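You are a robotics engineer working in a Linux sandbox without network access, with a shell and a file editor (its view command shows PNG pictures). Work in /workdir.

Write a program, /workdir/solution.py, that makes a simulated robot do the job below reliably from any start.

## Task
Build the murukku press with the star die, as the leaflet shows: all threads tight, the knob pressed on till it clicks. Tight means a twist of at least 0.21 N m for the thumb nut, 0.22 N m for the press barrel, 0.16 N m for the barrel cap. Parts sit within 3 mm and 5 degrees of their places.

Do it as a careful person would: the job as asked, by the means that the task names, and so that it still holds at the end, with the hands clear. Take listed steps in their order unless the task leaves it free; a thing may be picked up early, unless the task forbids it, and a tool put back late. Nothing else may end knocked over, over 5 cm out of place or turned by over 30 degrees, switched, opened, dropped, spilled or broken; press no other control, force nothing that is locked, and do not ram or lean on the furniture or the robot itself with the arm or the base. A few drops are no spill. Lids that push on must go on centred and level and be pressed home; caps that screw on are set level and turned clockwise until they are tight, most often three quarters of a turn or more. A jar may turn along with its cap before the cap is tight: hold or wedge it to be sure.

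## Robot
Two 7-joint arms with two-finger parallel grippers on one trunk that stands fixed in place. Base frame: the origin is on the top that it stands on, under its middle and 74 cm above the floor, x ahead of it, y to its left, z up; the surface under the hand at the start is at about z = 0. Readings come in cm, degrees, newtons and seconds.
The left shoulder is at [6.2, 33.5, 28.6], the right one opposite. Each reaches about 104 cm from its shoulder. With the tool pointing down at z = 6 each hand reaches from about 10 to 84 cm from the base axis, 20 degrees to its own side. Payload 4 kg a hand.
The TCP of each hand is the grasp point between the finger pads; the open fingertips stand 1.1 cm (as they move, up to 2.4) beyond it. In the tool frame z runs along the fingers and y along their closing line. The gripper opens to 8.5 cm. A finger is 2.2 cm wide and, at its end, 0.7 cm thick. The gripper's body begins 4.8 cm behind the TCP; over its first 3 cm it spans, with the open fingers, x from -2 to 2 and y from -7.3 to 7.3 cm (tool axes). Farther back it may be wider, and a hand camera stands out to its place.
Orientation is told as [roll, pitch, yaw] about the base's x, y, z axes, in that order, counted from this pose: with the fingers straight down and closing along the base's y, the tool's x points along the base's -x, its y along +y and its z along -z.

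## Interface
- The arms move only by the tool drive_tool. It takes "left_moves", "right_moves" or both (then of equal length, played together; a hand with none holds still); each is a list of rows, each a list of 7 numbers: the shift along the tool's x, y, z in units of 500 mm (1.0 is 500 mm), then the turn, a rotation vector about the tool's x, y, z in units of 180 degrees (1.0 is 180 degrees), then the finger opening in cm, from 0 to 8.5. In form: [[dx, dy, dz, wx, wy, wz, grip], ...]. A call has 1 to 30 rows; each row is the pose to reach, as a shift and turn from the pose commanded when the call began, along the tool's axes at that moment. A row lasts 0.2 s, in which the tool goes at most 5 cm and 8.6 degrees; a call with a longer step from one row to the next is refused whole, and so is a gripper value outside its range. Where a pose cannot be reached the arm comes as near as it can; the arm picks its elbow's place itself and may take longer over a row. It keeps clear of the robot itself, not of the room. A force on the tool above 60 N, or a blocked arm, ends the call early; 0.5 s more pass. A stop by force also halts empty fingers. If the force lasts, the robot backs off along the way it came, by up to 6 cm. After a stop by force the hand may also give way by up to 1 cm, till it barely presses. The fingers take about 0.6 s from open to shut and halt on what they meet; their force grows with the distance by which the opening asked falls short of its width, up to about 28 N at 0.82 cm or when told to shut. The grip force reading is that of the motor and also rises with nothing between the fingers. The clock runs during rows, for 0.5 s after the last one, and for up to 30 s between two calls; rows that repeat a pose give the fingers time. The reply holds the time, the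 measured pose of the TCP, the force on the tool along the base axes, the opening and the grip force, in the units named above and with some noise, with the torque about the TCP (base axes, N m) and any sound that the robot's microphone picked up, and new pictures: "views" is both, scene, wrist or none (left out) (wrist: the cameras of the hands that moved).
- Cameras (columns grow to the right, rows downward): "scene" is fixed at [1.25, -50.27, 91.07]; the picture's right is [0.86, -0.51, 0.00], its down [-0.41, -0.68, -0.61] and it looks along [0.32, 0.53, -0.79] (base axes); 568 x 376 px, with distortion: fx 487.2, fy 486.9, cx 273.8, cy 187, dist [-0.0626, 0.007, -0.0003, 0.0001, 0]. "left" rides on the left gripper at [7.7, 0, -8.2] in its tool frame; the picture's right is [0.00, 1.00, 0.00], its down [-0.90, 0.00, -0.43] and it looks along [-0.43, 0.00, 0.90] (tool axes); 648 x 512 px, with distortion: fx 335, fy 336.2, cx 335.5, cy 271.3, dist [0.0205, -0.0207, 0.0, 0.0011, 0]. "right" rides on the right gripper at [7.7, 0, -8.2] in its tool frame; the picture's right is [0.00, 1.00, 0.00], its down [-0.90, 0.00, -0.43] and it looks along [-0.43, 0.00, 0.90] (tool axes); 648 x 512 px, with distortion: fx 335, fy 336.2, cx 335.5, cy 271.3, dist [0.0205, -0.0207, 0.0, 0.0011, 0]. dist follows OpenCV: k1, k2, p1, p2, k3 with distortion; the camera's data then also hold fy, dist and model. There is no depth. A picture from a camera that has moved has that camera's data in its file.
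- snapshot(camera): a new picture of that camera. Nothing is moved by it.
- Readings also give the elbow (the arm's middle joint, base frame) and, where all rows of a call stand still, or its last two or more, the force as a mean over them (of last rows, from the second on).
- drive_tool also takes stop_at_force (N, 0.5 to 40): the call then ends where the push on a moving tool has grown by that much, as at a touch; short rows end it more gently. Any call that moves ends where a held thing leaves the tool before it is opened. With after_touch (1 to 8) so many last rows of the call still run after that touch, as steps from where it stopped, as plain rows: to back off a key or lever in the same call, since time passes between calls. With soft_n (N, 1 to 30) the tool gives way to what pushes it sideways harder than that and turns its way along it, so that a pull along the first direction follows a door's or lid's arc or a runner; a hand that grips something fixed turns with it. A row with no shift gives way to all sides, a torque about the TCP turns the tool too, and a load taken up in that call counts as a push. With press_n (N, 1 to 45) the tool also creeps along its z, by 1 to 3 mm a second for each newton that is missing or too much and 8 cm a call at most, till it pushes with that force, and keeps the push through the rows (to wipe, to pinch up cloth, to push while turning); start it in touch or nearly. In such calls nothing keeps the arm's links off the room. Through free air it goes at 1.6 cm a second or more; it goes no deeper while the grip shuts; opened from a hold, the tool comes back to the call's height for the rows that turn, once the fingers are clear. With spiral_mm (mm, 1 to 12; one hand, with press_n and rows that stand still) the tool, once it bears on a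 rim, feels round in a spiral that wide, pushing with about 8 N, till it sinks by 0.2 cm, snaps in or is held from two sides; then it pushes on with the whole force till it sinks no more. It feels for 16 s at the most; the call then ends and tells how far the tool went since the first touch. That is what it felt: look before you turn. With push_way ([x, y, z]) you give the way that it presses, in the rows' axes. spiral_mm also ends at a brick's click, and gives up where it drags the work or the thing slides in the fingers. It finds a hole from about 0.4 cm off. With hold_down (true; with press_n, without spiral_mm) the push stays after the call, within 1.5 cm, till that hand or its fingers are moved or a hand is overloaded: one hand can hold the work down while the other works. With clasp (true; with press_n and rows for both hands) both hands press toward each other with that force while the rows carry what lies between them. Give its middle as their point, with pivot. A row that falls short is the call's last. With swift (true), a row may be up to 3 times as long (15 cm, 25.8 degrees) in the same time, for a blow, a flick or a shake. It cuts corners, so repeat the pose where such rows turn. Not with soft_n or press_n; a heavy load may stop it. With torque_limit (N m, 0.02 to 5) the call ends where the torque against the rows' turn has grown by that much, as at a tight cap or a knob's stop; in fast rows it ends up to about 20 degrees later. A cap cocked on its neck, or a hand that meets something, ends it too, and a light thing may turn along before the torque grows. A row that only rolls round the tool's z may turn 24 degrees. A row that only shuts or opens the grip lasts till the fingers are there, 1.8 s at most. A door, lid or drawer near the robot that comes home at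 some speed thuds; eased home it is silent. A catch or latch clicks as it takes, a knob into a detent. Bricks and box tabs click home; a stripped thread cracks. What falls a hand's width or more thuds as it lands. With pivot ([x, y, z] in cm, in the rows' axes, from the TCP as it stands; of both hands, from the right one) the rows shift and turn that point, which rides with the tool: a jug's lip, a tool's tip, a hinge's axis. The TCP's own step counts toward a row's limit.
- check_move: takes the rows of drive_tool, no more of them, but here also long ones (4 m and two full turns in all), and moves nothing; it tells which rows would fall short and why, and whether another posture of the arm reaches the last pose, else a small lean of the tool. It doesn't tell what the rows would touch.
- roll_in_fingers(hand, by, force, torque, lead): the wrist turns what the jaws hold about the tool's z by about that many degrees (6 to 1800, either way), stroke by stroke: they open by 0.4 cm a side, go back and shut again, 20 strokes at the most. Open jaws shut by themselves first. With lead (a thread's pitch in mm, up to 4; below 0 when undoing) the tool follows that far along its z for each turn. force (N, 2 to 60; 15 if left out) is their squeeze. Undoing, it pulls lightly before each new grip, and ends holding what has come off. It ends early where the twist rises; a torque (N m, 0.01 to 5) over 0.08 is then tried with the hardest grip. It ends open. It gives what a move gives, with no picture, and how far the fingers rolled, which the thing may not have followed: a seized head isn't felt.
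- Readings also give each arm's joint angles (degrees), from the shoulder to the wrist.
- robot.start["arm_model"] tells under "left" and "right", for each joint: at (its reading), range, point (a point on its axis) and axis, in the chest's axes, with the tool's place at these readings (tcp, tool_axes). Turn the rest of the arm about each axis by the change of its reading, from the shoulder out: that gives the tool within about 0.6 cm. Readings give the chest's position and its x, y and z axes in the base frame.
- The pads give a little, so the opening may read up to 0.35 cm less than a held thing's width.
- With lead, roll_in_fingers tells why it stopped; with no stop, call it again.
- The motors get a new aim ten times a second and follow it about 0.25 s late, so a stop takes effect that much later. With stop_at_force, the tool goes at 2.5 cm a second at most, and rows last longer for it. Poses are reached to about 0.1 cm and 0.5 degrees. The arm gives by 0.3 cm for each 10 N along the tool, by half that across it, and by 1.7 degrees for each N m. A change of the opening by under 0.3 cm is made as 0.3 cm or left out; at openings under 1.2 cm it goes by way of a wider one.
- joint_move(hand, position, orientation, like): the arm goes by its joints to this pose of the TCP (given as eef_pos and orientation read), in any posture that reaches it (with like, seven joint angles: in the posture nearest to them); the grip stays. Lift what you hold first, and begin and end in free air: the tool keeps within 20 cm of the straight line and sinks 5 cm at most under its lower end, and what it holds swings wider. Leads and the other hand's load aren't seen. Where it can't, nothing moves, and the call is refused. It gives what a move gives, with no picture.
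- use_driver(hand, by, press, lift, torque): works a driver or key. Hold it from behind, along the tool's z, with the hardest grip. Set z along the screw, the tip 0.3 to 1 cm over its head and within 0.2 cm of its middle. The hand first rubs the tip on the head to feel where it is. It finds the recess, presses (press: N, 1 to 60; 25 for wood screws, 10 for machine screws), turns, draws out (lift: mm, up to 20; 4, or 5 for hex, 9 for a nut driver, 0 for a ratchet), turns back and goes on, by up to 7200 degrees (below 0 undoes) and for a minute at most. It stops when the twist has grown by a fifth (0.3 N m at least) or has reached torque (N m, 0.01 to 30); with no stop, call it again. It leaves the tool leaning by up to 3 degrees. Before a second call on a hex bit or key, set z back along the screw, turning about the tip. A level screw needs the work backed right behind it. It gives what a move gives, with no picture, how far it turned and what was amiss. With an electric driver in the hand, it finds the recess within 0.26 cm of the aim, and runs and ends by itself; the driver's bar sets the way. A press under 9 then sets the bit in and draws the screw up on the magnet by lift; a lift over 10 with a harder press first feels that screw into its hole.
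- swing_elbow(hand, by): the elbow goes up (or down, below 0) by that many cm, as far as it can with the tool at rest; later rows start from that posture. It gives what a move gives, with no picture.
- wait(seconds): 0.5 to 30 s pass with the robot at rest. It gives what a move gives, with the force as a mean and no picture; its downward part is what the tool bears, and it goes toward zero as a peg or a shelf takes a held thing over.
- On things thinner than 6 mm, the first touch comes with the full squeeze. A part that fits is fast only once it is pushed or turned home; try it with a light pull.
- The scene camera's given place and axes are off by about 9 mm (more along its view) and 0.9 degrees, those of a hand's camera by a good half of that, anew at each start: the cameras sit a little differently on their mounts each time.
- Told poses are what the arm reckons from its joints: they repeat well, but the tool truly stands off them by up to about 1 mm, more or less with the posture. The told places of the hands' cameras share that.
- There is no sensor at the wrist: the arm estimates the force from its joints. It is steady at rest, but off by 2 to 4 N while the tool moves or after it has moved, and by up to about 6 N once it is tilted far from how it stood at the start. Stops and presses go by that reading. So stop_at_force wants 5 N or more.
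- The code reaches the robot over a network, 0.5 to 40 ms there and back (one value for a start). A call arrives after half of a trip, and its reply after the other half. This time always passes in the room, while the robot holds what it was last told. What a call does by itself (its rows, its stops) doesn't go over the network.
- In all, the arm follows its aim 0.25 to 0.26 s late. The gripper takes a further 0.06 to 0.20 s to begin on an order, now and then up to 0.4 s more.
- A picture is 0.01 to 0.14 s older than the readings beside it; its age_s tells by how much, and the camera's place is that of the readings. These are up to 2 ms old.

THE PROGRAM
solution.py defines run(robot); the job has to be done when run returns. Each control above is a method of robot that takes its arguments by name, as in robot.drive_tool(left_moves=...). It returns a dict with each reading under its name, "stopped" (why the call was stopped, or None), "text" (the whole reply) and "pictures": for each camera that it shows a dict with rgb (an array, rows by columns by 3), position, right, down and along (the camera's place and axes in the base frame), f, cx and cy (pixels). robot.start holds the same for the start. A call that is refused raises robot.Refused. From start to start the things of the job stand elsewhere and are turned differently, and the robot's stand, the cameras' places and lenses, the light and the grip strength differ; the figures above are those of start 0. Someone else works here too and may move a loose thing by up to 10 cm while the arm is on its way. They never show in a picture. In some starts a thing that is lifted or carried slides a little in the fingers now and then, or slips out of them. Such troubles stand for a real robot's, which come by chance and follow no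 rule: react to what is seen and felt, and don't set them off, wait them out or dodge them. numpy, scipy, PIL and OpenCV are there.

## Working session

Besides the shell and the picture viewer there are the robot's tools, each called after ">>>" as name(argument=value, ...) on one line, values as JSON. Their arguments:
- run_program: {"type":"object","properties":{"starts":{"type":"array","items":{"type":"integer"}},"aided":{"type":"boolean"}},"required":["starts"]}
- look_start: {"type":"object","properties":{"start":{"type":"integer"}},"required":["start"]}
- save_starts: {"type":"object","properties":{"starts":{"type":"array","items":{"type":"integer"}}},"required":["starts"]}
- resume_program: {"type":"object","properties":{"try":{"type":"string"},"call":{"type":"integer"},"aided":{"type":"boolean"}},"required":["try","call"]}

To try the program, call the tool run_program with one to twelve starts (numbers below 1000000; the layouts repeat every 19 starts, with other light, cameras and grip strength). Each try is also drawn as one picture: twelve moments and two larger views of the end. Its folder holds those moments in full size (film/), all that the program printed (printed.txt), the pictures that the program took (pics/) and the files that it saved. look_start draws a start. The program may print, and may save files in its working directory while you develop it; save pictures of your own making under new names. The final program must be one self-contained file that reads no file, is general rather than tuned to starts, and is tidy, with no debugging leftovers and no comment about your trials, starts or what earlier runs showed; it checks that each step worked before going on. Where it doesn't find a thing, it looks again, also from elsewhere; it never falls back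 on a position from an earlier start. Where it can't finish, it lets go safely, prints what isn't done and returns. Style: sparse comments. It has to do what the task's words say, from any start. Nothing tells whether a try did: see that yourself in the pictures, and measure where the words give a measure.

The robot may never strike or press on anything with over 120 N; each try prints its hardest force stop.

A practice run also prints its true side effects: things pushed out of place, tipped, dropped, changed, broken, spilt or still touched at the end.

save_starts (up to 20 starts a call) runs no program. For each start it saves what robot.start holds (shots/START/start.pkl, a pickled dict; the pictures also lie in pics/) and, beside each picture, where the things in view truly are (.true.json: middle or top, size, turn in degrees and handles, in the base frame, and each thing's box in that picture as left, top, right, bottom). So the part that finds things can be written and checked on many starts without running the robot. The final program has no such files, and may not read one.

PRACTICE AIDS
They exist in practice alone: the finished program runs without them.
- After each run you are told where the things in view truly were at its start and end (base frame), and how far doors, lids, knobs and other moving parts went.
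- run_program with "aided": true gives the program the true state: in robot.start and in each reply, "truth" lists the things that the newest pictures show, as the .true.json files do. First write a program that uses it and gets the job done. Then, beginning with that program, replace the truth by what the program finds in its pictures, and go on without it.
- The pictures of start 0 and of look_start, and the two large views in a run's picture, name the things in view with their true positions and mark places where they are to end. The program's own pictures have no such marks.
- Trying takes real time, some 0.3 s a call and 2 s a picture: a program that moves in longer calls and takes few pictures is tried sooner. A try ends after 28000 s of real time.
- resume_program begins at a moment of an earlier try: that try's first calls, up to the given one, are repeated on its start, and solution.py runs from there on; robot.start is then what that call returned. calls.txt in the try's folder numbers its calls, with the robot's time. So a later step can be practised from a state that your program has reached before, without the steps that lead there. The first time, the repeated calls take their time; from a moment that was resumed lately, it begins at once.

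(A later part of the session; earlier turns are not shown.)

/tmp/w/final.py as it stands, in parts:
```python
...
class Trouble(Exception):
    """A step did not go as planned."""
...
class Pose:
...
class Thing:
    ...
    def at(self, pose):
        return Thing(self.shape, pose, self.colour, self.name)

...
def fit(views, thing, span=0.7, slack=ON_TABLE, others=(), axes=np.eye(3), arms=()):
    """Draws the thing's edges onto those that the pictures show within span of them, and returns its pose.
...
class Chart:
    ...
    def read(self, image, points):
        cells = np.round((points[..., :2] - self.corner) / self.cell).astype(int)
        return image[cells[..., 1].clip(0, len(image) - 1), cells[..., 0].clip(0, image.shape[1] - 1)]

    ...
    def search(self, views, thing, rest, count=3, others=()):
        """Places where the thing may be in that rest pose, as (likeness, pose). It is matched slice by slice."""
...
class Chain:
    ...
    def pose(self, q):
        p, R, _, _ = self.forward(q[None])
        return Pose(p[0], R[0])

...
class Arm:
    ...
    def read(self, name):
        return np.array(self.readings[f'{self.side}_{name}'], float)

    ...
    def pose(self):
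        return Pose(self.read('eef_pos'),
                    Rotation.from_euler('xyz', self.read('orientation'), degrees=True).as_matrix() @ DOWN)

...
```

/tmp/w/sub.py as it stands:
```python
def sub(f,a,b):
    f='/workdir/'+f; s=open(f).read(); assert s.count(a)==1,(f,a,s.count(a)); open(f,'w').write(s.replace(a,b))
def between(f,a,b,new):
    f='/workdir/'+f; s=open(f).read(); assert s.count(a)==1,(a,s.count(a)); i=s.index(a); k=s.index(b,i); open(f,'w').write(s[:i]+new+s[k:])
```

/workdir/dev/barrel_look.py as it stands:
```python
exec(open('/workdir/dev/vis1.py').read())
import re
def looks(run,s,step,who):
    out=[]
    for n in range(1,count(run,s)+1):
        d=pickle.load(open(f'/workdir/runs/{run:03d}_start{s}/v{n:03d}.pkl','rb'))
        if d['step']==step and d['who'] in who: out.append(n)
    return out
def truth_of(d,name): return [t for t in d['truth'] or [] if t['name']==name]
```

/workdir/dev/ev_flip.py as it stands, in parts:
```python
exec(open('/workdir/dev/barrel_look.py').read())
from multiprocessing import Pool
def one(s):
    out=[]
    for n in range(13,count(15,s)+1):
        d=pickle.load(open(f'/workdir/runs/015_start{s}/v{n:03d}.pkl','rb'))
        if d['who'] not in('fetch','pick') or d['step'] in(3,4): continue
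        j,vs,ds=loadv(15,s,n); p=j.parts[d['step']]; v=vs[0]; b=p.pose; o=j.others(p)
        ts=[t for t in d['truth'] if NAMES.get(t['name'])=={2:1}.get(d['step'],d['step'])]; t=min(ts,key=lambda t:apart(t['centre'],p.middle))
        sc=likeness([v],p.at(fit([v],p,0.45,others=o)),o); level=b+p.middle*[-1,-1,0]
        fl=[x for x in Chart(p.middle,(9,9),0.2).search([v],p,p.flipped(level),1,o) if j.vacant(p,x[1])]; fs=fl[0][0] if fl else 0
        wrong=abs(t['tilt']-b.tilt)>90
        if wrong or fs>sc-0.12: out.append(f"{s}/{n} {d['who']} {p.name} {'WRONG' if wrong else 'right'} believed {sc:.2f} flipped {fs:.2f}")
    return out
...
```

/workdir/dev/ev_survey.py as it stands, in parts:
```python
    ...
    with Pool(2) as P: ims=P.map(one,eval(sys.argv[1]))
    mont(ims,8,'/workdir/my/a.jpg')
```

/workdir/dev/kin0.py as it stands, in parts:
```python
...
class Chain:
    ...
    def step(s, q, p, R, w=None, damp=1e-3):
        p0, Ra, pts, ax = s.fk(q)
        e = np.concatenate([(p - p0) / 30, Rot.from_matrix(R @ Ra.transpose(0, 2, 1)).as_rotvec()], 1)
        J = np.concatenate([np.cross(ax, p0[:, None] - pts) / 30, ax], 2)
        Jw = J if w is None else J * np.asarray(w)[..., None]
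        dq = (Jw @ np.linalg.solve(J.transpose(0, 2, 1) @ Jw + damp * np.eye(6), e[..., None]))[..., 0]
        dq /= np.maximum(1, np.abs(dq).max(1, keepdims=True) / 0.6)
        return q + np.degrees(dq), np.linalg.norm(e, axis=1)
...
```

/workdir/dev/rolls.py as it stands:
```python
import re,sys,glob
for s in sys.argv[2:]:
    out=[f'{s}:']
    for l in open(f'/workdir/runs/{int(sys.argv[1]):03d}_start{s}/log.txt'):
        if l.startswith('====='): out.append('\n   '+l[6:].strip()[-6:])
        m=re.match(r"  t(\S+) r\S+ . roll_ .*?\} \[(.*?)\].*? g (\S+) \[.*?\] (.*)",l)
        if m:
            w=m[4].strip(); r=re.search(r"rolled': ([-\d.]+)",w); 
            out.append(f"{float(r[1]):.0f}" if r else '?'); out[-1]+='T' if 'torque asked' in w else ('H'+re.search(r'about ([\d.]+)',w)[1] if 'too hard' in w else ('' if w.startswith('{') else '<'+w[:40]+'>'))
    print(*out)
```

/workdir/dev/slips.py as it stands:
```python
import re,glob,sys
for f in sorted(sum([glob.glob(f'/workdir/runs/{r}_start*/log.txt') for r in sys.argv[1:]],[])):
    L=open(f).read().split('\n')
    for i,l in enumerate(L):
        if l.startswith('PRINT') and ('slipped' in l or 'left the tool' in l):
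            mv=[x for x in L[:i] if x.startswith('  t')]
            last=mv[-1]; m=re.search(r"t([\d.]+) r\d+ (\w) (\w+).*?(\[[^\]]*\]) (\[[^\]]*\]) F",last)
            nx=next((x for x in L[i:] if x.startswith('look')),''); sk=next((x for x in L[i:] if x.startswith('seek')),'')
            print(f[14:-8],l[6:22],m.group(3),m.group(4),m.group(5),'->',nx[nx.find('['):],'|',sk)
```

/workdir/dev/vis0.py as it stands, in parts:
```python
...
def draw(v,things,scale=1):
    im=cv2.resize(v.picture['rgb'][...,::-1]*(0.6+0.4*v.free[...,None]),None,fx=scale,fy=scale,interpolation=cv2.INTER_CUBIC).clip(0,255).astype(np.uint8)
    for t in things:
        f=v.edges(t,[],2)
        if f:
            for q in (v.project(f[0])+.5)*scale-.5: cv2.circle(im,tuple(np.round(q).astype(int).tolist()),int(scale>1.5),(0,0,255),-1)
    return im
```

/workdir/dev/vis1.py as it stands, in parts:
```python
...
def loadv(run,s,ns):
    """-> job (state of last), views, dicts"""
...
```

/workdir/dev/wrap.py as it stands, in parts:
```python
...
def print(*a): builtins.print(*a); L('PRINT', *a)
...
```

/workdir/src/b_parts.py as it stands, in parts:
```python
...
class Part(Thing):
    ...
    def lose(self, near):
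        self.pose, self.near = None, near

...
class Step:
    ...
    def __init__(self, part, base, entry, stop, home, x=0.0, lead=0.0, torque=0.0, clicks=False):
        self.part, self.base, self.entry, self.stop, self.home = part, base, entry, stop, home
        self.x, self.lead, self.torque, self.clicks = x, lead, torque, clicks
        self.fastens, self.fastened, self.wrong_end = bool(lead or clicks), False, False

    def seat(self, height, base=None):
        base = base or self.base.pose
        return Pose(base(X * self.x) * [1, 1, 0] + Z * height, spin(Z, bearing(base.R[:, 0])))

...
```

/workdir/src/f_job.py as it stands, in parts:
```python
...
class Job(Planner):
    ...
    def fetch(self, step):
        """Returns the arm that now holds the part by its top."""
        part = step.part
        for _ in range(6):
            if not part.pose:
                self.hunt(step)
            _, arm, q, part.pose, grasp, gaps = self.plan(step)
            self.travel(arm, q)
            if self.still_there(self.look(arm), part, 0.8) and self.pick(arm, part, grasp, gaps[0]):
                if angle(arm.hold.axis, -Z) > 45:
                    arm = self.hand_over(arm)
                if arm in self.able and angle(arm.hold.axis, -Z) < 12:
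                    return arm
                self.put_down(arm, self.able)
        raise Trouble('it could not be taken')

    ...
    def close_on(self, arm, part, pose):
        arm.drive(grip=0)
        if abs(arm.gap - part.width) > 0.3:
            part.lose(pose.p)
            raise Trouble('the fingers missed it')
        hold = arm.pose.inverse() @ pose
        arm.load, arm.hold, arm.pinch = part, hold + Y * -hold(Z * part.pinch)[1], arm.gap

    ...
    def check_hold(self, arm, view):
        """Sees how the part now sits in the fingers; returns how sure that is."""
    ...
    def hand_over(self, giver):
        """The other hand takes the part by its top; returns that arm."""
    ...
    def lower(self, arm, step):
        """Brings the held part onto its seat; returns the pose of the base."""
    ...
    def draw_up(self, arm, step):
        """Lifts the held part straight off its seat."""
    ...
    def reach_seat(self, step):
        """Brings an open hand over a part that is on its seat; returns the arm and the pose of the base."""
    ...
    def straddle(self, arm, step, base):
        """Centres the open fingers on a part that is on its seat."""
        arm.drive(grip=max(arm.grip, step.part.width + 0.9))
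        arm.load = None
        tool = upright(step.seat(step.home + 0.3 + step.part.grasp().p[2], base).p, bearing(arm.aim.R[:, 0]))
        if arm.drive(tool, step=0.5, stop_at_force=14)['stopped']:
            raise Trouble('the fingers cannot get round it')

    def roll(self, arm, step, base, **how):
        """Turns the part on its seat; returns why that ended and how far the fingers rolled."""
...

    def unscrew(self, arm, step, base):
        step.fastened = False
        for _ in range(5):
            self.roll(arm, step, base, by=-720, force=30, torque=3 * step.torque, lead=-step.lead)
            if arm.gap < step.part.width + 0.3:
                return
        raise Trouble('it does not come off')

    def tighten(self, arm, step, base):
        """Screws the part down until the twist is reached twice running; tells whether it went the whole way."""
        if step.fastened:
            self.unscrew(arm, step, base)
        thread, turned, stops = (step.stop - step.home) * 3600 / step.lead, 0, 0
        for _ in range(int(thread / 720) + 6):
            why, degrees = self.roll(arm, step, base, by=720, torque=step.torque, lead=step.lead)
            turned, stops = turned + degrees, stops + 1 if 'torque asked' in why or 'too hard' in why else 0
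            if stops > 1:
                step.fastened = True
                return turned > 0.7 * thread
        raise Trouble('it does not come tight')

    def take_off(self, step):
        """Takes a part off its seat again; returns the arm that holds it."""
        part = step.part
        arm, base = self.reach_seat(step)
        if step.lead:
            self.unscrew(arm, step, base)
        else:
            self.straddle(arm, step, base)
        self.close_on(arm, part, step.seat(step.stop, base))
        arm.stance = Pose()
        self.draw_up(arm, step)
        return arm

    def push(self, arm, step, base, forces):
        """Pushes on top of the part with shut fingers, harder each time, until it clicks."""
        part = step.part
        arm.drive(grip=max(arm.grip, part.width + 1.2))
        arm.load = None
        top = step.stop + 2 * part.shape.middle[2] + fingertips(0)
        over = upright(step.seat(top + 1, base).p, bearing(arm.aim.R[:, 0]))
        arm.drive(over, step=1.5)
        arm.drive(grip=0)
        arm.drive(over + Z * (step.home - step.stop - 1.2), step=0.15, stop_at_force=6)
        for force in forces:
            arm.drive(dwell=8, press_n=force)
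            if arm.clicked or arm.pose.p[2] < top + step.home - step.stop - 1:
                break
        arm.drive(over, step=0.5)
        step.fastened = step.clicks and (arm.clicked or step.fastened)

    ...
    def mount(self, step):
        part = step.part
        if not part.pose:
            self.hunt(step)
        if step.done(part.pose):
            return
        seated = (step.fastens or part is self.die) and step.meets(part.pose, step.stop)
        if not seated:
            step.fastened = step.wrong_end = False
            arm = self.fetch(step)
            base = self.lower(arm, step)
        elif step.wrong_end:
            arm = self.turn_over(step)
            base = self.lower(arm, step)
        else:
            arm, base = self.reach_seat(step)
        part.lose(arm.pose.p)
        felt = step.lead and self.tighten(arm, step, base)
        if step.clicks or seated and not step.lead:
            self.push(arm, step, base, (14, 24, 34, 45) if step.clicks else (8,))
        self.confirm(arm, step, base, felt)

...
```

>>> run_program(starts=[38,39,40,42,43,44,55,56], aided=true)

```text
start 38: the program ran to its end; ended at 1705 s after 454 calls; force stops 0; side effects: none; picture: runs/016_start38/film.png
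truly, at the start (base frame, cm): press yoke middle [30.5, 21.7, 1.1], turned -46.0 degrees; star die middle [53.9, 9.8, 2.9], turned -90.0 degrees; plunger middle [58.6, -43.1, 6.1], turned 67.0 degrees; thumb nut middle [43.5, 16.9, 0.8], turned 69.0 degrees; thumb nut middle [50.5, -2.3, 0.8], turned 18.0 degrees; press barrel middle [53.4, -14.7, 2.4], turned -88.0 degrees; barrel cap middle [29.7, -15.1, 1.1], turned 81.0 degrees; plunger knob middle [41.5, -38.1, 2.0], turned 154.0 degrees; noodle die middle [53.9, 17.8, 2.9], turned -90.0 degrees; die rest middle [53.9, 13.8, 1.3], turned -90.0 degrees; press leaflet middle [68.4, -10.9, 13.3], turned -91.0 degrees
truly, at the end (base frame, cm): press yoke middle [39.0, -10.0, 7.3], turned -90.0 degrees; plunger middle [39.0, -10.0, 13.7], turned 161.0 degrees; thumb nut middle [39.0, -17.0, 8.1], turned 5.0 degrees; thumb nut middle [39.0, -3.0, 8.1], turned 151.0 degrees; press barrel middle [39.0, -10.0, 11.3], turned -129.0 degrees; barrel cap middle [39.0, -10.0, 15.2], turned -92.0 degrees; plunger knob middle [39.0, -10.0, 20.4], turned -146.0 degrees
barrel: stopped (left hand): the held thing left the tool; the commanded pose is now the measured one
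cap: it meets no thread
The press is built.

start 39: the program ran to its end; ended at 1730 s after 506 calls; force stops 0; side effects: none; picture: runs/016_start39/film.png
truly, at the start (base frame, cm): press yoke middle [18.7, 40.5, 1.1], turned -62.0 degrees; star die middle [41.9, 34.2, 2.9], turned -71.0 degrees; plunger middle [25.6, -7.6, 6.1], turned -121.0 degrees; thumb nut middle [19.1, 19.7, 0.8], turned -56.0 degrees; thumb nut middle [39.6, 24.9, 0.8], turned 108.0 degrees; press barrel middle [39.0, 14.7, 2.4], turned 140.0 degrees; barrel cap middle [44.3, -0.6, 1.1], turned 52.0 degrees; plunger knob middle [16.7, 3.3, 2.0], turned 117.0 degrees; noodle die middle [39.3, 41.7, 2.9], turned -71.0 degrees; press leaflet middle [60.0, 28.1, 13.3], turned -90.0 degrees; die rest middle [40.6, 38.0, 1.3], turned -71.0 degrees; dough basin middle [45.0, 70.0, 4.1], turned -90.0 degrees
truly, at the end (base frame, cm): press yoke middle [29.0, 20.1, 7.3], turned -90.0 degrees; plunger middle [29.0, 20.1, 13.7], turned -95.0 degrees; thumb nut middle [29.0, 27.0, 8.1], turned -98.0 degrees; thumb nut middle [29.0, 13.0, 8.1], turned 139.0 degrees; press barrel middle [29.0, 20.1, 11.3], turned 5.0 degrees; barrel cap middle [29.0, 20.1, 15.2], turned -70.0 degrees; plunger knob middle [29.0, 20.1, 20.4], turned 115.0 degrees
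cap: stopped (right hand): the held thing left the tool; the commanded pose is now the measured one
cap: it meets no thread
plunger: it slipped from the fingers
The press is built.

start 40: the program ran to its end; ended at 1629 s after 446 calls; force stops 0; side effects: none; picture: runs/016_start40/film.png
truly, at the start (base frame, cm): press yoke middle [39.0, 42.1, 1.1], turned 29.0 degrees; star die middle [53.5, 40.0, 2.9], turned -90.0 degrees; plunger middle [25.6, 4.1, 6.1], turned 61.0 degrees; thumb nut middle [53.3, 27.1, 0.8], turned 117.0 degrees; thumb nut middle [25.7, 52.6, 0.8], turned -50.0 degrees; press barrel middle [48.1, 12.7, 2.4], turned 170.0 degrees; barrel cap middle [43.7, -2.4, 1.1], turned 39.0 degrees; plunger knob middle [25.4, 22.8, 2.0], turned -122.0 degrees; noodle die middle [53.5, 48.0, 2.9], turned -90.0 degrees; die rest middle [53.5, 44.0, 1.3], turned -90.0 degrees; dough basin middle [55.0, 70.0, 4.1], turned -90.0 degrees
truly, at the end (base frame, cm): press yoke middle [39.0, 20.1, 7.3], turned -90.0 degrees; plunger middle [39.0, 20.0, 13.7], turned 92.0 degrees; thumb nut middle [39.0, 27.0, 8.1], turned -166.0 degrees; thumb nut middle [39.0, 13.0, 8.1], turned -57.0 degrees; press barrel middle [39.0, 20.1, 11.3], turned -180.0 degrees; barrel cap middle [39.0, 20.1, 15.2], turned 28.0 degrees; plunger knob middle [39.0, 20.0, 20.4], turned -152.0 degrees
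cap: stopped (right hand): the held thing left the tool; the commanded pose is now the measured one
cap: it meets no thread
The press is built.

start 42: the program ran to its end; ended at 1524 s after 420 calls; force stops 0; side effects: none; picture: runs/016_start42/film.png
truly, at the start (base frame, cm): press yoke middle [32.9, 17.0, 1.1], turned -103.0 degrees; star die middle [61.4, 9.1, 2.9], turned -83.0 degrees; plunger middle [49.6, -16.7, 6.1], turned -148.0 degrees; thumb nut middle [37.6, 3.6, 0.8], turned 29.0 degrees; thumb nut middle [45.6, 13.7, 0.8], turned 46.0 degrees; press barrel middle [51.1, -35.3, 2.4], turned 120.0 degrees; barrel cap middle [25.6, 0.6, 1.1], turned -31.0 degrees; plunger knob middle [22.3, -11.8, 2.0], turned 82.0 degrees; noodle die middle [60.4, 17.0, 2.9], turned -83.0 degrees; die rest middle [60.9, 13.1, 1.3], turned -83.0 degrees; dough basin middle [55.0, 40.0, 4.1], turned -90.0 degrees; press leaflet middle [69.0, -17.6, 13.3], turned -89.0 degrees
truly, at the end (base frame, cm): press yoke middle [39.0, -10.0, 7.3], turned -90.0 degrees; star die middle [39.0, -10.0, 7.3], turned -116.0 degrees; plunger middle [39.0, -10.0, 13.7], turned -177.0 degrees; thumb nut middle [39.0, -17.0, 8.1], turned 75.0 degrees; thumb nut middle [39.0, -3.0, 8.1], turned -47.0 degrees; press barrel middle [39.0, -10.0, 11.3], turned -82.0 degrees; barrel cap middle [39.0, -10.0, 15.2], turned -139.0 degrees; plunger knob middle [39.0, -10.0, 20.4], turned 51.0 degrees
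cap: it meets no thread
The press is built.

start 43: the program ran to its end; ended at 1606 s after 423 calls; force stops 0; side effects: none; picture: runs/016_start43/film.png
truly, at the start (base frame, cm): press yoke middle [27.5, 15.0, 1.1], turned -18.0 degrees; star die middle [53.5, 10.0, 2.9], turned -90.0 degrees; plunger middle [37.1, -31.1, 6.1], turned 25.0 degrees; thumb nut middle [27.6, -6.2, 0.8], turned 149.0 degrees; thumb nut middle [46.3, 21.9, 0.8], turned 39.0 degrees; press barrel middle [45.6, -36.1, 2.4], turned -82.0 degrees; barrel cap middle [45.8, 6.8, 1.1], turned 178.0 degrees; plunger knob middle [53.2, -42.4, 2.0], turned -59.0 degrees; noodle die middle [53.5, 18.0, 2.9], turned -90.0 degrees; die rest middle [53.5, 14.0, 1.3], turned -90.0 degrees; press leaflet middle [68.2, -11.5, 13.3], turned -89.0 degrees; dough basin middle [55.0, 40.0, 4.1], turned -90.0 degrees
truly, at the end (base frame, cm): press yoke middle [39.0, -10.0, 7.3], turned -90.0 degrees; plunger middle [38.9, -10.0, 13.7], turned 19.0 degrees; thumb nut middle [39.0, -3.0, 8.1], turned -164.0 degrees; thumb nut middle [39.0, -17.0, 8.1], turned -23.0 degrees; press barrel middle [39.0, -10.0, 11.3], turned -166.0 degrees; barrel cap middle [39.0, -10.0, 15.2], turned -33.0 degrees; plunger knob middle [38.9, -10.0, 20.4], turned 31.0 degrees
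cap: it meets no thread
The press is built.

start 44: the program ran to its end; ended at 1577 s after 429 calls; force stops 0; side effects: none; picture: runs/016_start44/film.png
truly, at the start (base frame, cm): press yoke middle [24.1, 12.3, 1.1], turned -175.0 degrees; star die middle [51.3, 12.0, 2.9], turned -73.0 degrees; plunger middle [40.6, -24.1, 6.1], turned 121.0 degrees; thumb nut middle [54.7, -1.2, 0.8], turned -176.0 degrees; thumb nut middle [40.4, 8.1, 0.8], turned 4.0 degrees; press barrel middle [52.0, -11.2, 2.4], turned 24.0 degrees; barrel cap middle [24.2, -7.9, 1.1], turned -128.0 degrees; plunger knob middle [41.9, -45.0, 2.0], turned 141.0 degrees; noodle die middle [49.0, 19.7, 2.9], turned -73.0 degrees; die rest middle [50.2, 15.8, 1.3], turned -73.0 degrees; press leaflet middle [68.7, -8.3, 13.3], turned -87.0 degrees; murukku tray middle [55.0, -60.0, 1.1], turned -2.0 degrees; dough basin middle [55.0, 40.0, 4.1], turned -90.0 degrees
truly, at the end (base frame, cm): press yoke middle [39.0, -10.1, 7.3], turned -90.0 degrees; plunger middle [39.0, -10.0, 13.7], turned 151.0 degrees; thumb nut middle [39.0, -17.0, 8.1], turned 150.0 degrees; thumb nut middle [39.0, -3.0, 8.1], turned 20.0 degrees; press barrel middle [39.0, -10.1, 11.3], turned -40.0 degrees; barrel cap middle [39.0, -10.1, 15.2], turned 85.0 degrees; plunger knob middle [39.0, -10.0, 20.4], turned -128.0 degrees
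cap: it meets no thread
The press is built.

start 55: the program ran to its end; ended at 3919 s after 543 calls; force stops 0; side effects: none; picture: runs/016_start55/film.png
truly, at the start (base frame, cm): press yoke middle [5.1, 14.4, 1.1], turned -86.0 degrees; star die middle [29.0, 24.6, 2.9], turned -109.0 degrees; plunger middle [35.6, -19.9, 6.1], turned 70.0 degrees; thumb nut middle [35.3, 2.7, 0.8], turned -152.0 degrees; thumb nut middle [12.9, 22.3, 0.8], turned -36.0 degrees; press barrel middle [33.3, -10.3, 2.4], turned -176.0 degrees; barrel cap middle [8.7, -15.3, 1.1], turned 147.0 degrees; plunger knob middle [21.5, -20.6, 2.0], turned -30.0 degrees; press leaflet middle [53.9, 5.9, 13.3], turned -90.0 degrees; noodle die middle [31.6, 32.1, 2.9], turned -109.0 degrees; die rest middle [30.3, 28.3, 1.3], turned -109.0 degrees
truly, at the end (base frame, cm): press yoke middle [23.9, 5.0, 7.3], turned -90.0 degrees; star die middle [23.9, 5.1, 7.4], turned -28.0 degrees; plunger middle [28.0, -13.1, 6.1], turned 71.0 degrees; thumb nut middle [24.0, 12.0, 8.1], turned -126.0 degrees; thumb nut middle [24.0, -2.0, 8.1], turned 11.0 degrees; press barrel middle [24.0, 4.9, 11.4], turned 152.0 degrees; barrel cap middle [37.1, 5.0, 1.1], turned -94.0 degrees; plunger knob middle [21.5, -20.6, 2.0], turned -30.0 degrees
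cap: it meets no thread
barrel: it does not come tight
barrel: it does not come tight
barrel: it does not come tight
barrel: it does not come tight
barrel: it does not come tight
barrel: it does not come tight
Stopped: the barrel could not be handled. Not fitted: barrel, plunger, cap, knob.

start 56: the program ran to its end; ended at 1550 s after 426 calls; force stops 0; side effects: none; picture: runs/016_start56/film.png
truly, at the start (base frame, cm): press yoke middle [63.1, -3.1, 1.1], turned -176.0 degrees; star die middle [59.7, -16.1, 2.9], turned -174.0 degrees; plunger middle [24.4, -15.3, 6.1], turned -108.0 degrees; thumb nut middle [19.6, 6.1, 0.8], turned 50.0 degrees; thumb nut middle [47.1, 18.1, 0.8], turned 84.0 degrees; press barrel middle [2.1, -11.7, 2.4], turned 116.0 degrees; barrel cap middle [38.8, -18.4, 1.1], turned 26.0 degrees; plunger knob middle [13.5, -17.2, 2.0], turned -70.0 degrees; press leaflet middle [34.6, -35.0, 13.3], turned 180.0 degrees; die rest middle [63.7, -15.7, 1.3], turned -174.0 degrees; noodle die middle [67.7, -15.3, 2.9], turned -174.0 degrees
truly, at the end (base frame, cm): press yoke middle [35.0, -4.0, 7.3], turned 180.0 degrees; plunger middle [35.1, -3.9, 13.7], turned -107.0 degrees; thumb nut middle [28.0, -4.0, 8.1], turned 13.0 degrees; thumb nut middle [42.0, -4.0, 8.1], turned 103.0 degrees; press barrel middle [35.0, -4.0, 11.3], turned 137.0 degrees; barrel cap middle [35.0, -4.0, 15.2], turned -89.0 degrees; plunger knob middle [35.1, -3.9, 20.4], turned -37.0 degrees; press leaflet middle [34.6, -35.0, 13.3], turned 180.0 degrees
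cap: it meets no thread
The press is built.
```

```bash
cd /workdir; for s in 38 39 40 42 43 44 55 56; do echo -n "$s: "; awk '/^===== barrel/{f=1} /^===== (plunger|cap|knob|aside)/{f=0} f' runs/016_start$s/log.txt | grep -E "^look.*(confirm|hand_over)" | sed -E 's/look [0-9]+ //' | tr '\n' ' '; echo; done; python3 dev/slips.py 016;  awk '/^===== aside/{f=1} f' runs/016_start55/log.txt | awk '/^===== barrel/{g=1} g' | sed -E "s/\[ *-?[0-9]+( +-?[0-9]+){6}\]//" | grep -v " joint " | cut -c1-235 | head -42
```

```text
38: hand_over [([45.0, -29.7, 7.8], 135)] confirm [([39.0, -10.0, 11.3], 180)] hand_over [([27.1, -20.5, 12.0], 90)] confirm [([39.0, -10.0, 11.3], 0)] 
39: hand_over [([36.0, 0.1, 7.9], 135)] confirm [([29.0, 20.1, 11.3], 180)] hand_over [([36.0, -0.2, 17.2], 90)] confirm [([29.0, 20.1, 11.3], 0)] 
40: hand_over [([45.1, 0.0, 8.0], 135)] confirm [([39.0, 20.1, 11.3], 180)] hand_over [([45.1, -0.5, 17.1], 90)] confirm [([39.0, 20.1, 11.3], 0)] 
42: hand_over [([45.1, -30.0, 8.1], 135)] confirm [([39.0, -10.0, 11.3], 180)] hand_over [([35.9, 10.4, 17.0], 90)] confirm [([39.0, -10.0, 11.3], 0)] 
43: hand_over [([45.0, -30.0, 7.9], 135)] confirm [([39.0, -10.0, 11.3], 180)] hand_over [([27.1, -20.4, 12.0], 90)] confirm [([39.0, -10.0, 11.3], 0)] 
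44: hand_over [([45.1, 9.9, 8.0], 135)] confirm [([39.0, -10.1, 11.3], 180)] hand_over [([27.1, -20.5, 11.9], 90)] confirm [([39.0, -10.1, 11.3], 0)] 
55: hand_over [([27.0, 30.0, 8.0], 135)] confirm [([23.9, 5.0, 11.3], 180)] hand_over [([35.9, 20.5, 17.0], 90)] 
56: hand_over [([54.0, -10.1, 8.0], 135)] confirm [([35.0, -4.0, 11.3], 180)] hand_over [([45.0, 19.6, 17.2], 91)] confirm [([35.0, -4.0, 11.3], 0)] 
016_start38 barrel: stopped  joint [ 51.23 -12.57  10.95] [-0.6  0.5 92.1] -> [([53.0, -14.5, 2.4], 90)] | seek True [ 53.02 -14.45   2.45] 90 0.89
016_start39 cap: stopped (ri joint [37.97  9.76 18.76] [   0.6    0.9 -105.3] -> [([39.3, 10.1, 1.1], 0)] | seek True [39.21 10.22  1.08] 0 0.77
016_start39 plunger: it slip drive [43.15 20.05 14.19] [-0.2  0.1 80.2] -> [([43.0, 19.9, 6.2], 0)] | seek True [43.1  19.99  6.1 ] 0 0.8
016_start40 cap: stopped (ri joint [50.65 12.07 12.5 ] [  0.3   0.4 -89.9] -> [([50.0, 12.0, 1.1], 0)] | seek True [49.95 11.97  1.08] 0 0.84
===== barrel
look 47 reach_seat [([23.9, 5.0, 11.3], 180)]
  t991.3 r1241 l drive  [23.91  4.95 15.93] [  0.    0.  150.1] F [-1.5 -1.9 -0.8] g 8.52   
  t993.0 r1242 l drive {'stop_at_force': 14} [23.9   4.99 13.05] [  0.    0.  150.1] F [-0.8 -0.5 -1.3] g 8.52   
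  t1055.1 r1336 l roll_ {'by': -720, 'force': 30, 'torque': 0.99, 'lead': -2.0} [23.94  5.03 13.43] [  0.1  -0.3 -30.5] F [-1.2 -1.4 -1.3] g 7.12   {'fingers rolled': -720.0, 'strokes': 5}
  t1055.9 r1337 l drive  [23.94  5.03 13.43] [  0.1  -0.3 -30.5] F [-1.1 -1.5 -1.2] g 7.12   
  t1056.6 r1338 l drive {'stop_at_force': 14} [23.88  4.94 13.06] [  0.1  -0.3 -30.5] F [-0.1  0.2 -1.9] g 7.07   
  t1128.9 r1436 l roll_ {'by': -720, 'force': 30, 'torque': 0.99, 'lead': -2.0} [23.93  4.98 13.34] [  0.4  -0.1 -30.5] F [ 0.  -0.8 -0.9] g 7.07   {'fingers rolled': -720.0, 'strokes': 5}
  t1129.6 r1436 l drive  [23.93  4.98 13.34] [  0.4  -0.1 -30.5] F [ 0.1 -0.8 -0.9] g 7.07   
  t1130.3 r1437 l drive {'stop_at_force': 14} [23.91  4.97 13.07] [ -0.1   0.1 -30.6] F [-1.9  0.2 -0.8] g 7.07   
  t1149.8 r1469 l roll_ {'by': -720, 'force': 30, 'torque': 0.99, 'lead': -2.0} [23.85  5.1  13.47] [ -0.2  -0.1 -30.7] F [-0.5  0.9 -4.1] g 4.73  it has come off its thread and is still held {'fingers rolled': -180.0, 'strokes': 2}
  t1150.6 r1470 l drive  [23.84  5.11 13.48] [ -0.2  -0.1 -30.6] F [-0.5  1.  -4.1] g 4.73   
  t1152.3 r1472 l drive {'stop_at_force': 20} [23.86  5.13 16.15] [ -0.2  -0.1 -30.6] F [-0.2 -0.7 -4.2] g 4.73   
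look 48 hand_over [([35.9, 20.5, 17.0], 90)]
hold barrel [-0.05  0.04 -0.2 ] [ 0.1  1.2 -0. ] 0.68
  t1185.5 r1523 r drive  [35.82 11.81 16.89] [ 91.7 -89.   -2.8] F [ 0.3 -1.2 -0.9] g 6.04   
  t1189.1 r1526 r drive {'stop_at_force': 10} [36.   18.8  16.85] [ 91.9 -89.   -3.1] F [-0.5 -0.8  0. ] g 6.04   
  t1190.7 r1529 r drive  [35.94 18.8  16.83] [ 91.9 -89.1  -2.8] F [-1.2 -1.1  0.3] g 4.73   
  t1191.9 r1530 l drive  [35.84 21.52 16.99] [-90.    0.2   0.1] F [-0.1 -0.1 -3.6] g 6.09   
  t1193.6 r1531 l drive  [35.87 29.55 16.97] [-89.9   0.2   0.2] F [ 0.1 -3.  -3.3] g 6.09   
  t1194.7 r1532 l drive  [35.87 29.54 16.94] [-89.9   0.2   0.1] F [-0.1 -3.2 -3.2] g 8.52   
look 49 lower [([23.9, 5.0, 14.2], 1)]
hold barrel [-0.13 -0.04  0.49] [-1.   0.7  0.1] 0.73
  t1215.3 r1554 r drive  [23.81  5.15 14.58] [ -0.7  -0.6 -60.2] F [ 1.8 -0.3 -3. ] g 4.73   
  t1218.6 r1559 r drive {'stop_at_force': 7} [23.83  5.26 13.6 ] [ -0.5  -0.7 -60.3] F [ 1.1 -0.3 -3.9] g 4.73  stopped in row 12 (right hand): the force on the tool changed by as much as was asked; the commanded pose now lies on the r
lower base moved [ 0.02 -0.01  0.  ] bottom [23.9   5.04  7.95] seat [23.92  4.95  8.2 ]
  t1219.5 r1560 r drive  [23.9   5.19 13.62] [ -0.5  -0.7 -60.3] F [ 0.7  0.  -1.5] g 5.76   
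  t1220.4 r1561 r drive {'stop_at_force': 14} [23.91  4.9  13.02] [ -0.1  -0.1 -60.3] F [ 1.1 -0.1 -0.7] g 5.76   
  t1270.5 r1642 r roll_ {'by': 720, 'torque': 0.33, 'lead': 2.0} [24.01  4.84 12.96] [  0.2  -0.3 119.6] F [-0.5 -0.4 -1.3] g 7.07   {'fingers rolled': 720.0, 'strokes': 5}
  t1271.3 r1642 r drive  [24.01  4.84 12.96] [  0.2  -0.3 119.6] F [-0.4 -0.3 -1.4] g 7.07   
  t1272.0 r1643 r drive {'stop_at_force': 14} [23.94  4.96 13.08] [  0.2  -0.3 119.6] F [-0.2 -1.1 -0.3] g 7.07   
  t1331.5 r1739 r roll_ {'by': 720, 'torque': 0.33, 'lead': 2.0} [23.94  4.86 13.21] [  0.1  -0.4 119.9] F [-0.4 -1.5 -1.1] g 7.07   {'fingers rolled': 720.0, 'strokes': 5}
  t1332.2 r1739 r drive  [23.94  4.86 13.21] [  0.1  -0.4 119.9] F [-0.4 -1.5 -1.1] g 7.07   
  t1333.0 r1740 r drive {'stop_at_force': 14} [23.92  4.98 12.99] [ -0.1   0.1 119.9] F [-0.2 -2.3 -1.5] g 7.07   
  t1392.5 r1826 r roll_ {'by': 720, 'torque': 0.33, 'lead': 2.0} [23.91  4.93 13.07] [ -0.2  -0.2 119.2] F [-0.3 -2.3  0.2] g 7.07   {'fingers rolled': 720.0, 'strokes': 5}
  t1393.2 r1827 r drive  [23.91  4.93 13.07] [ -0.2  -0.2 119.2] F [-0.3 -2.3  0.1] g 7.07   
  t1393.9 r1828 r drive {'stop_at_force': 14} [23.91  4.93 13.07] [ -0.2  -0.2 119.2] F [-0.2 -2.4  0.2] g 7.07   
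  t1453.4 r1921 r roll_ {'by': 720, 'torque': 0.33, 'lead': 2.0} [23.97  4.89 13.06] [  0.   -0.6 119. ] F [0.3 0.8 0.5] g 7.07   {'fingers rolled': 720.0, 'strokes': 5}
  t1454.2 r1922 r drive  [23.97  4.89 13.06] [  0.   -0.6 119. ] F [0.2 0.8 0.5] g 7.07   
  t1454.9 r1922 r drive {'stop_at_force': 14} [23.89  4.98 13.08] [ -0.1  -0.1 119. ] F [ 0.6 -0.1 -0.2] g 7.07   
  t1514.4 r2015 r roll_ {'by': 720, 'torque': 0.33, 'lead': 2.0} [23.96  4.9  13.07] [  0.5  -0.1 118.7] F [-1.1 -1.8 -1. ] g 7.07   {'fingers rolled': 720.0, 'strokes': 5}
  t1515.1 r2016 r drive  [23.96  4.9  13.06] [  0.5  -0.1 118.7] F [-0.9 -1.8 -1. ] g 7.07   
```

```bash
cd /workdir; cat > /tmp/w/e5.py <<'E'
exec(open('/workdir/dev/sub.py').read())
f='src/f_job.py'
sub('src/b_parts.py','''        self.fastens, self.fastened, self.wrong_end''','''        self.thread = lead and (stop - home) * 3600 / lead
        self.fastens, self.fastened, self.wrong_end''')
between(f,'''    def unscrew(self, arm, step, base):''','''    def push(self''','''    def tighten(self, arm, step, base):
        """Screws the part down until the twist is reached twice running; tells whether it went the whole way."""
        turned = stops = 0
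        for _ in range(10):
            why, degrees = self.roll(arm, step, base, by=720, torque=step.torque, lead=step.lead)
            turned, stops = turned + degrees, stops + 1 if 'torque asked' in why or 'too hard' in why else 0
            if stops > 1:
                step.fastened = True
                return turned > 0.7 * step.thread
            if not stops and turned > step.thread + 1000:
                break
        raise Trouble('it does not come tight')

    def take_off(self, step):
        """Takes a part off its seat again; returns the arm that holds it."""
        part = step.part
        arm, base = self.reach_seat(step)
        self.straddle(arm, step, base)
        step.fastened = False
        for _ in range(int(step.thread / 720) + 3 if step.lead else 0):
            self.roll(arm, step, base, by=-720, force=30, torque=3 * step.torque, lead=-step.lead)
            if arm.gap < part.width + 0.3:
                break
        self.close_on(arm, part, step.seat(step.stop, base))
        arm.stance = Pose()
        self.draw_up(arm, step)
        return arm

''')
between(f,'''        if not seated:
            step.fastened''','''        part.lose(arm.pose.p)
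        felt''','''        if seated and not step.lead:
            arm, base = self.reach_seat(step)
        else:
            take = self.fetch if not seated else self.turn_over if step.wrong_end else self.take_off
            arm = take(step)
            step.fastened = step.wrong_end = False
            base = self.lower(arm, step)
''')
sub(f,'''        arm = self.hand_over(arm)
        step.wrong_end = False
        return arm
''','''        return self.hand_over(arm)
''')
E
python3 /tmp/w/e5.py; cat > dev/odd.py <<'E'
import re,glob,sys,numpy as np
for f in sorted(glob.glob(f'/workdir/runs/{sys.argv[1]}_start*/log.txt')):
    mx=0; out=[]; part=''
    for l in open(f):
        if l.startswith('====='): part=l[6:].strip()
        m=re.search(r" F \[([^\]]*)\]",l)
        if m:
            F=np.linalg.norm([float(x) for x in m.group(1).split()])
            if F>9 and 'press_n' not in l: out.append(f'{part}:{l.split()[0]}:{l.split()[3]}:F{F:.0f}')
        if 'spiral' in l: out.append(part+':spiral')
        if 'REFUSED' in l: out.append(part+':refused')
        if l.startswith('tighten False'): out.append(part+':short')
        if l.startswith('confirm') and float(l.split()[-1])<0.55: out.append(f'{part}:conf{l.split()[-1]}')
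        if l.startswith('hold') and float(l.split()[-1])<0.6: out.append(f'{part}:hold{l.split()[-1]}')
        if l.startswith('still_there') and ('False' in l or float(l.split()[-1])<0.55): out.append(f'{part}:still{l.split()[1][0]}{l.split()[-1]}')
    print(f[14:-8],*out)
E
python3 dev/odd.py 016 | cut -c1-300; python3 dev/rolls.py 016 38 39 40 42 43 44 56 2>&1 | cut -c1-260; grep -hE "^hold barrel|^lower" runs/016_start{38,39,40,42}/log.txt | grep -A1 "hold barrel" | grep -v "^--" | cut -c1-100 | head -30
```

```text
016_start38 barrel:refused barrel:refused barrel:refused
016_start39 yoke:hold0.46 thumb nut:spiral barrel:refused
016_start40
016_start42
016_start43 barrel:refused barrel:refused
016_start44 yoke:stillFNone yoke:stillT0.51 barrel:refused barrel:refused cap:stillT0.45
016_start55
016_start56 barrel:refused barrel:refused barrel:t1167.6:joint:F9 barrel:t1175.2:drive:F10
38: 
   yoke 
   mb nut 720 720 720 2T 1T 
   mb nut 720 720 720 11T 222T 
   ar die 
   barrel 
   barrel 720 356T ?T 
   lunger 
   cap 
   lunger 
   barrel -720 -720 -700 -360<it has come off its thread and is still > 720 346T 1T 
   lunger 
   cap 720 336T 2T 
   knob
39: 
   yoke 
   mb nut 720 720 720 153T 87T 
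   mb nut 720 720 720 2T 1T 
   ar die 
   barrel 720 370T ?T 
   lunger 
   cap 
   cap 
   lunger 
   barrel -700 -540<it has come off its thread and is still > 720 343T ?T 
   lunger 
   lunger 
   cap 720 352T 2T 
   knob
40: 
   yoke 
   mb nut 720 720 681T 1T 
   mb nut 720 720 720 22T 1T 
   ar die 
   barrel 720 358T ?T 
   lunger 
   cap 
   cap 
   lunger 
   barrel -680 -720 -190<it has come off its thread and is still > 720 365T ?T 
   lunger 
   cap 720 340T 2T 
   knob
42: 
   yoke 
   mb nut 720 720 720 1T 2T 
   mb nut 720 720 720 2T 1T 
   ar die 
   barrel 720 362T ?T 
   lunger 
   cap 
   lunger 
   barrel -710 -540<it has come off its thread and is still > 720 369T ?T 
   lunger 
   cap 720 346T 1T 
   knob
43: 
   yoke 
   mb nut 720 720 720 2T 1T 
   mb nut 720 720 720 2T 1T 
   ar die 
   barrel 720 380T 1T 
   lunger 
   cap 
   lunger 
   barrel -720 -720 -720 -220<it has come off its thread and is still > 720 346T 1T 
   lunger 
   cap 720 342T 2T 
   knob
44: 
   yoke 
   mb nut 720 720 682T 140T 
   mb nut 720 720 720 2T 257T 
   ar die 
   barrel 720 361T 1T 
   lunger 
   cap 
   lunger 
   barrel -720 -560<it has come off its thread and is still > 720 371T 1T 
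   lunger 
   cap 720 336T 1T 
   knob
56: 
   yoke 
   mb nut 720 720 720 29T 282T 
   mb nut 720 720 720 11T ?T 
   ar die 
   barrel 720 346T ?T 
   lunger 
   cap 
   lunger 
   barrel -720 -560<it has come off its thread and is still > 720 376T 1T 
   lunger 
   cap 720 346T 1T 
   knob
hold barrel [-0.49  0.01  0.06] [ 0.  -1.  -0.3] 0.65
hold barrel [0.12 0.01 0.45] [-0.  -0.2 -0. ] 0.75
lower base moved [ 0.02  0.03 -0.  ] bottom [39.06 -9.96  8.27] seat [39.03 -9.94  8.2 ]
hold barrel [ 0.22  0.   -0.35] [ 0.2 -2.   0.1] 0.83
hold barrel [-0.12 -0.02  0.51] [ 0.   0.9 -0. ] 0.77
lower base moved [ 0.04 -0.02  0.01] bottom [38.98 -9.97  8.09] seat [39.04 -9.99  8.2 ]
hold barrel [-0.17 -0.04  0.09] [-0.   0.1 -0.2] 0.71
hold barrel [-0.01  0.02  0.  ] [ 0.4 -1.1  0.1] 0.64
lower base moved [-0.03 -0.04 -0.  ] bottom [28.98 20.09  8.16] seat [28.96 20.1   8.2 ]
hold barrel [-0.02 -0.01  0.07] [-0.4  0.4  0. ] 0.76
hold barrel [ 0.03 -0.03  0.34] [ 0.3 -0.3  0. ] 0.68
lower base moved [ 0.02 -0.05 -0.  ] bottom [28.99 20.11  8.24] seat [29.01 20.09  8.2 ]
hold barrel [-0.03  0.01  0.04] [-0.   0.1 -0.1] 0.8
hold barrel [ 0.03 -0.   -0.  ] [-0.3 -0.2 -0. ] 0.74
lower base moved [ 0.01  0.05 -0.  ] bottom [39.   20.08  8.27] seat [38.99 20.07  8.2 ]
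hold barrel [ 0.09  0.02 -0.38] [-0.1 -1.7 -0.1] 0.76
hold barrel [-0.1   0.01  0.26] [ 0.6  0.4 -0.1] 0.79
lower base moved [ 0.01  0.02 -0.  ] bottom [38.92 20.03  7.99] seat [38.99 20.04  8.2 ]
hold barrel [-0.05  0.01  0.18] [-0.  -1.3  0.5] 0.71
hold barrel [ 0.05  0.01 -0.19] [ 0.7 -0.2  0.1] 0.76
lower base moved [-0.03  0.01  0.  ] bottom [ 39.03 -10.03   8.28] seat [ 39.02 -10.02   8.2 ]
hold barrel [ 0.2   0.03 -0.37] [ 0.2 -2.2  0.1] 0.7
hold barrel [0.03 0.01 0.08] [-0.8 -0.4 -0.1] 0.67
lower base moved [-0.04  0.03  0.  ] bottom [ 39.04 -10.01   8.27] seat [ 39.02 -10.     8.2 ]
```

View /workdir/runs/016_start42/film.png

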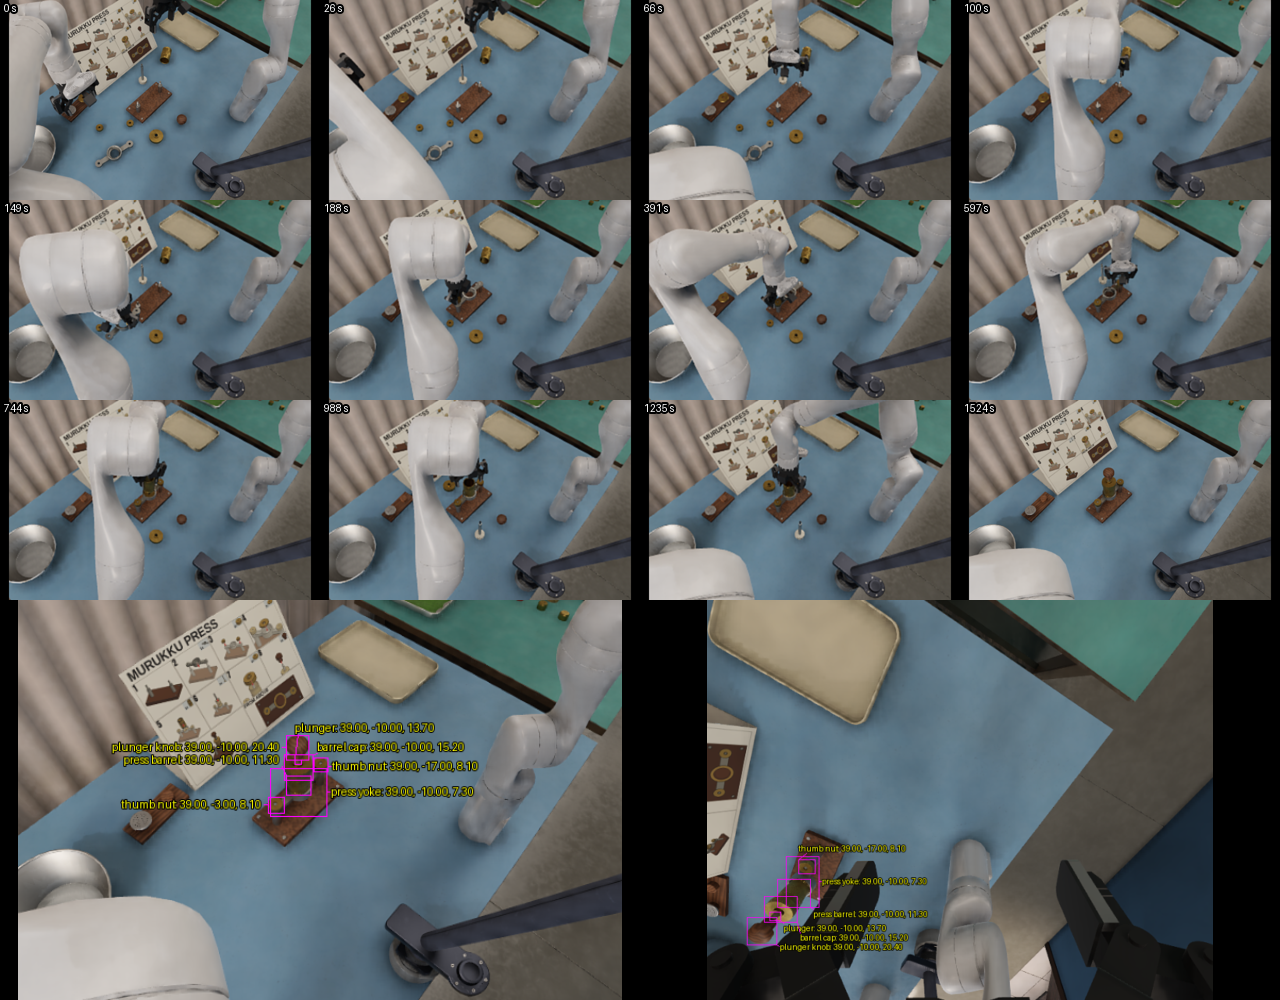

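```bash
cd /workdir; grep -h REFUSED runs/016_start*/log.txt | cut -c1-170 | head -4; grep -B1 "hold yoke" runs/016_start39/log.txt | cut -c1-120; grep -B1 -E "still_there (False|.* 0.51|.* 0.45)" runs/016_start44/log.txt | cut -c1-120; cat > /tmp/w/v2.py <<'E'
exec(open('/workdir/dev/barrel_look.py').read())
import re
ims=[]
def before(s,pat):
    L=open(f'/workdir/runs/016_start{s}/log.txt').read().split('\n'); return [int(L[i-1].split()[1]) for i,l in enumerate(L) if re.search(pat,l)]
for s,ns in ((39,before(39,'^hold yoke')),(44,before(44,'still_there (False|.* 0.51|.* 0.45)'))):
    for n in ns:
        j,vs,ds=loadv(16,s,n); d=ds[0]; v=vs[0]; p=j.parts[d['step']]
        if d['hold']: j.check_hold(v.arm,v); t=p.at(v.tool@v.arm.hold)
        else: t=p.at(fit([v],p,0.45))
        im=draw(v,[t],1.3); cv2.putText(im,f"{s}/{n} {d['who']}",(5,20),0,0.7,(0,0,255),2); ims.append(im)
cv2.imwrite('/workdir/my/a.jpg',np.vstack([np.hstack(ims[:2]),np.hstack(ims[2:4])]),[1,88])
E
export OMP_NUM_THREADS=1 OPENBLAS_NUM_THREADS=1; python3 /tmp/w/v2.py
```

```text
  REFUSED left joint_move it found no way there; nothing moved [  50.   44.    2.   70.   90.   -1. -107.]
  REFUSED left joint_move it found no way there; nothing moved [  16.   57.    9.  120.  -89.  111. -114.]
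  REFUSED left joint_move it found no way there; nothing moved [  6.  47.   9. 112. -74. 109. -95.]
  REFUSED left joint_move it found no way there; nothing moved [ 22.  11.   2. 114.  90. -21. -48.]
look 15 put_down [([57.9, -4.0, 4.4], 0)]
hold yoke [ 0.01 -0.01  0.02] [-0.2  0.3 -0. ] 0.81
--
look 18 lower [([29.2, 20.6, 12.1], 0)]
hold yoke [ 0.57 -0.02  0.08] [ 0.1 -2.   3.6] 0.46
look 14 pick [([16.4, 8.3, 1.0], 0)]
still_there False None None None
--
look 19 pick [([16.4, 8.3, 1.1], 0)]
still_there True [16.42  8.28  1.14] 0 0.51
--
look 58 pick [([25.1, -0.9, 1.1], 0)]
still_there True [25.01 -0.65  1.11] 0 0.45
```

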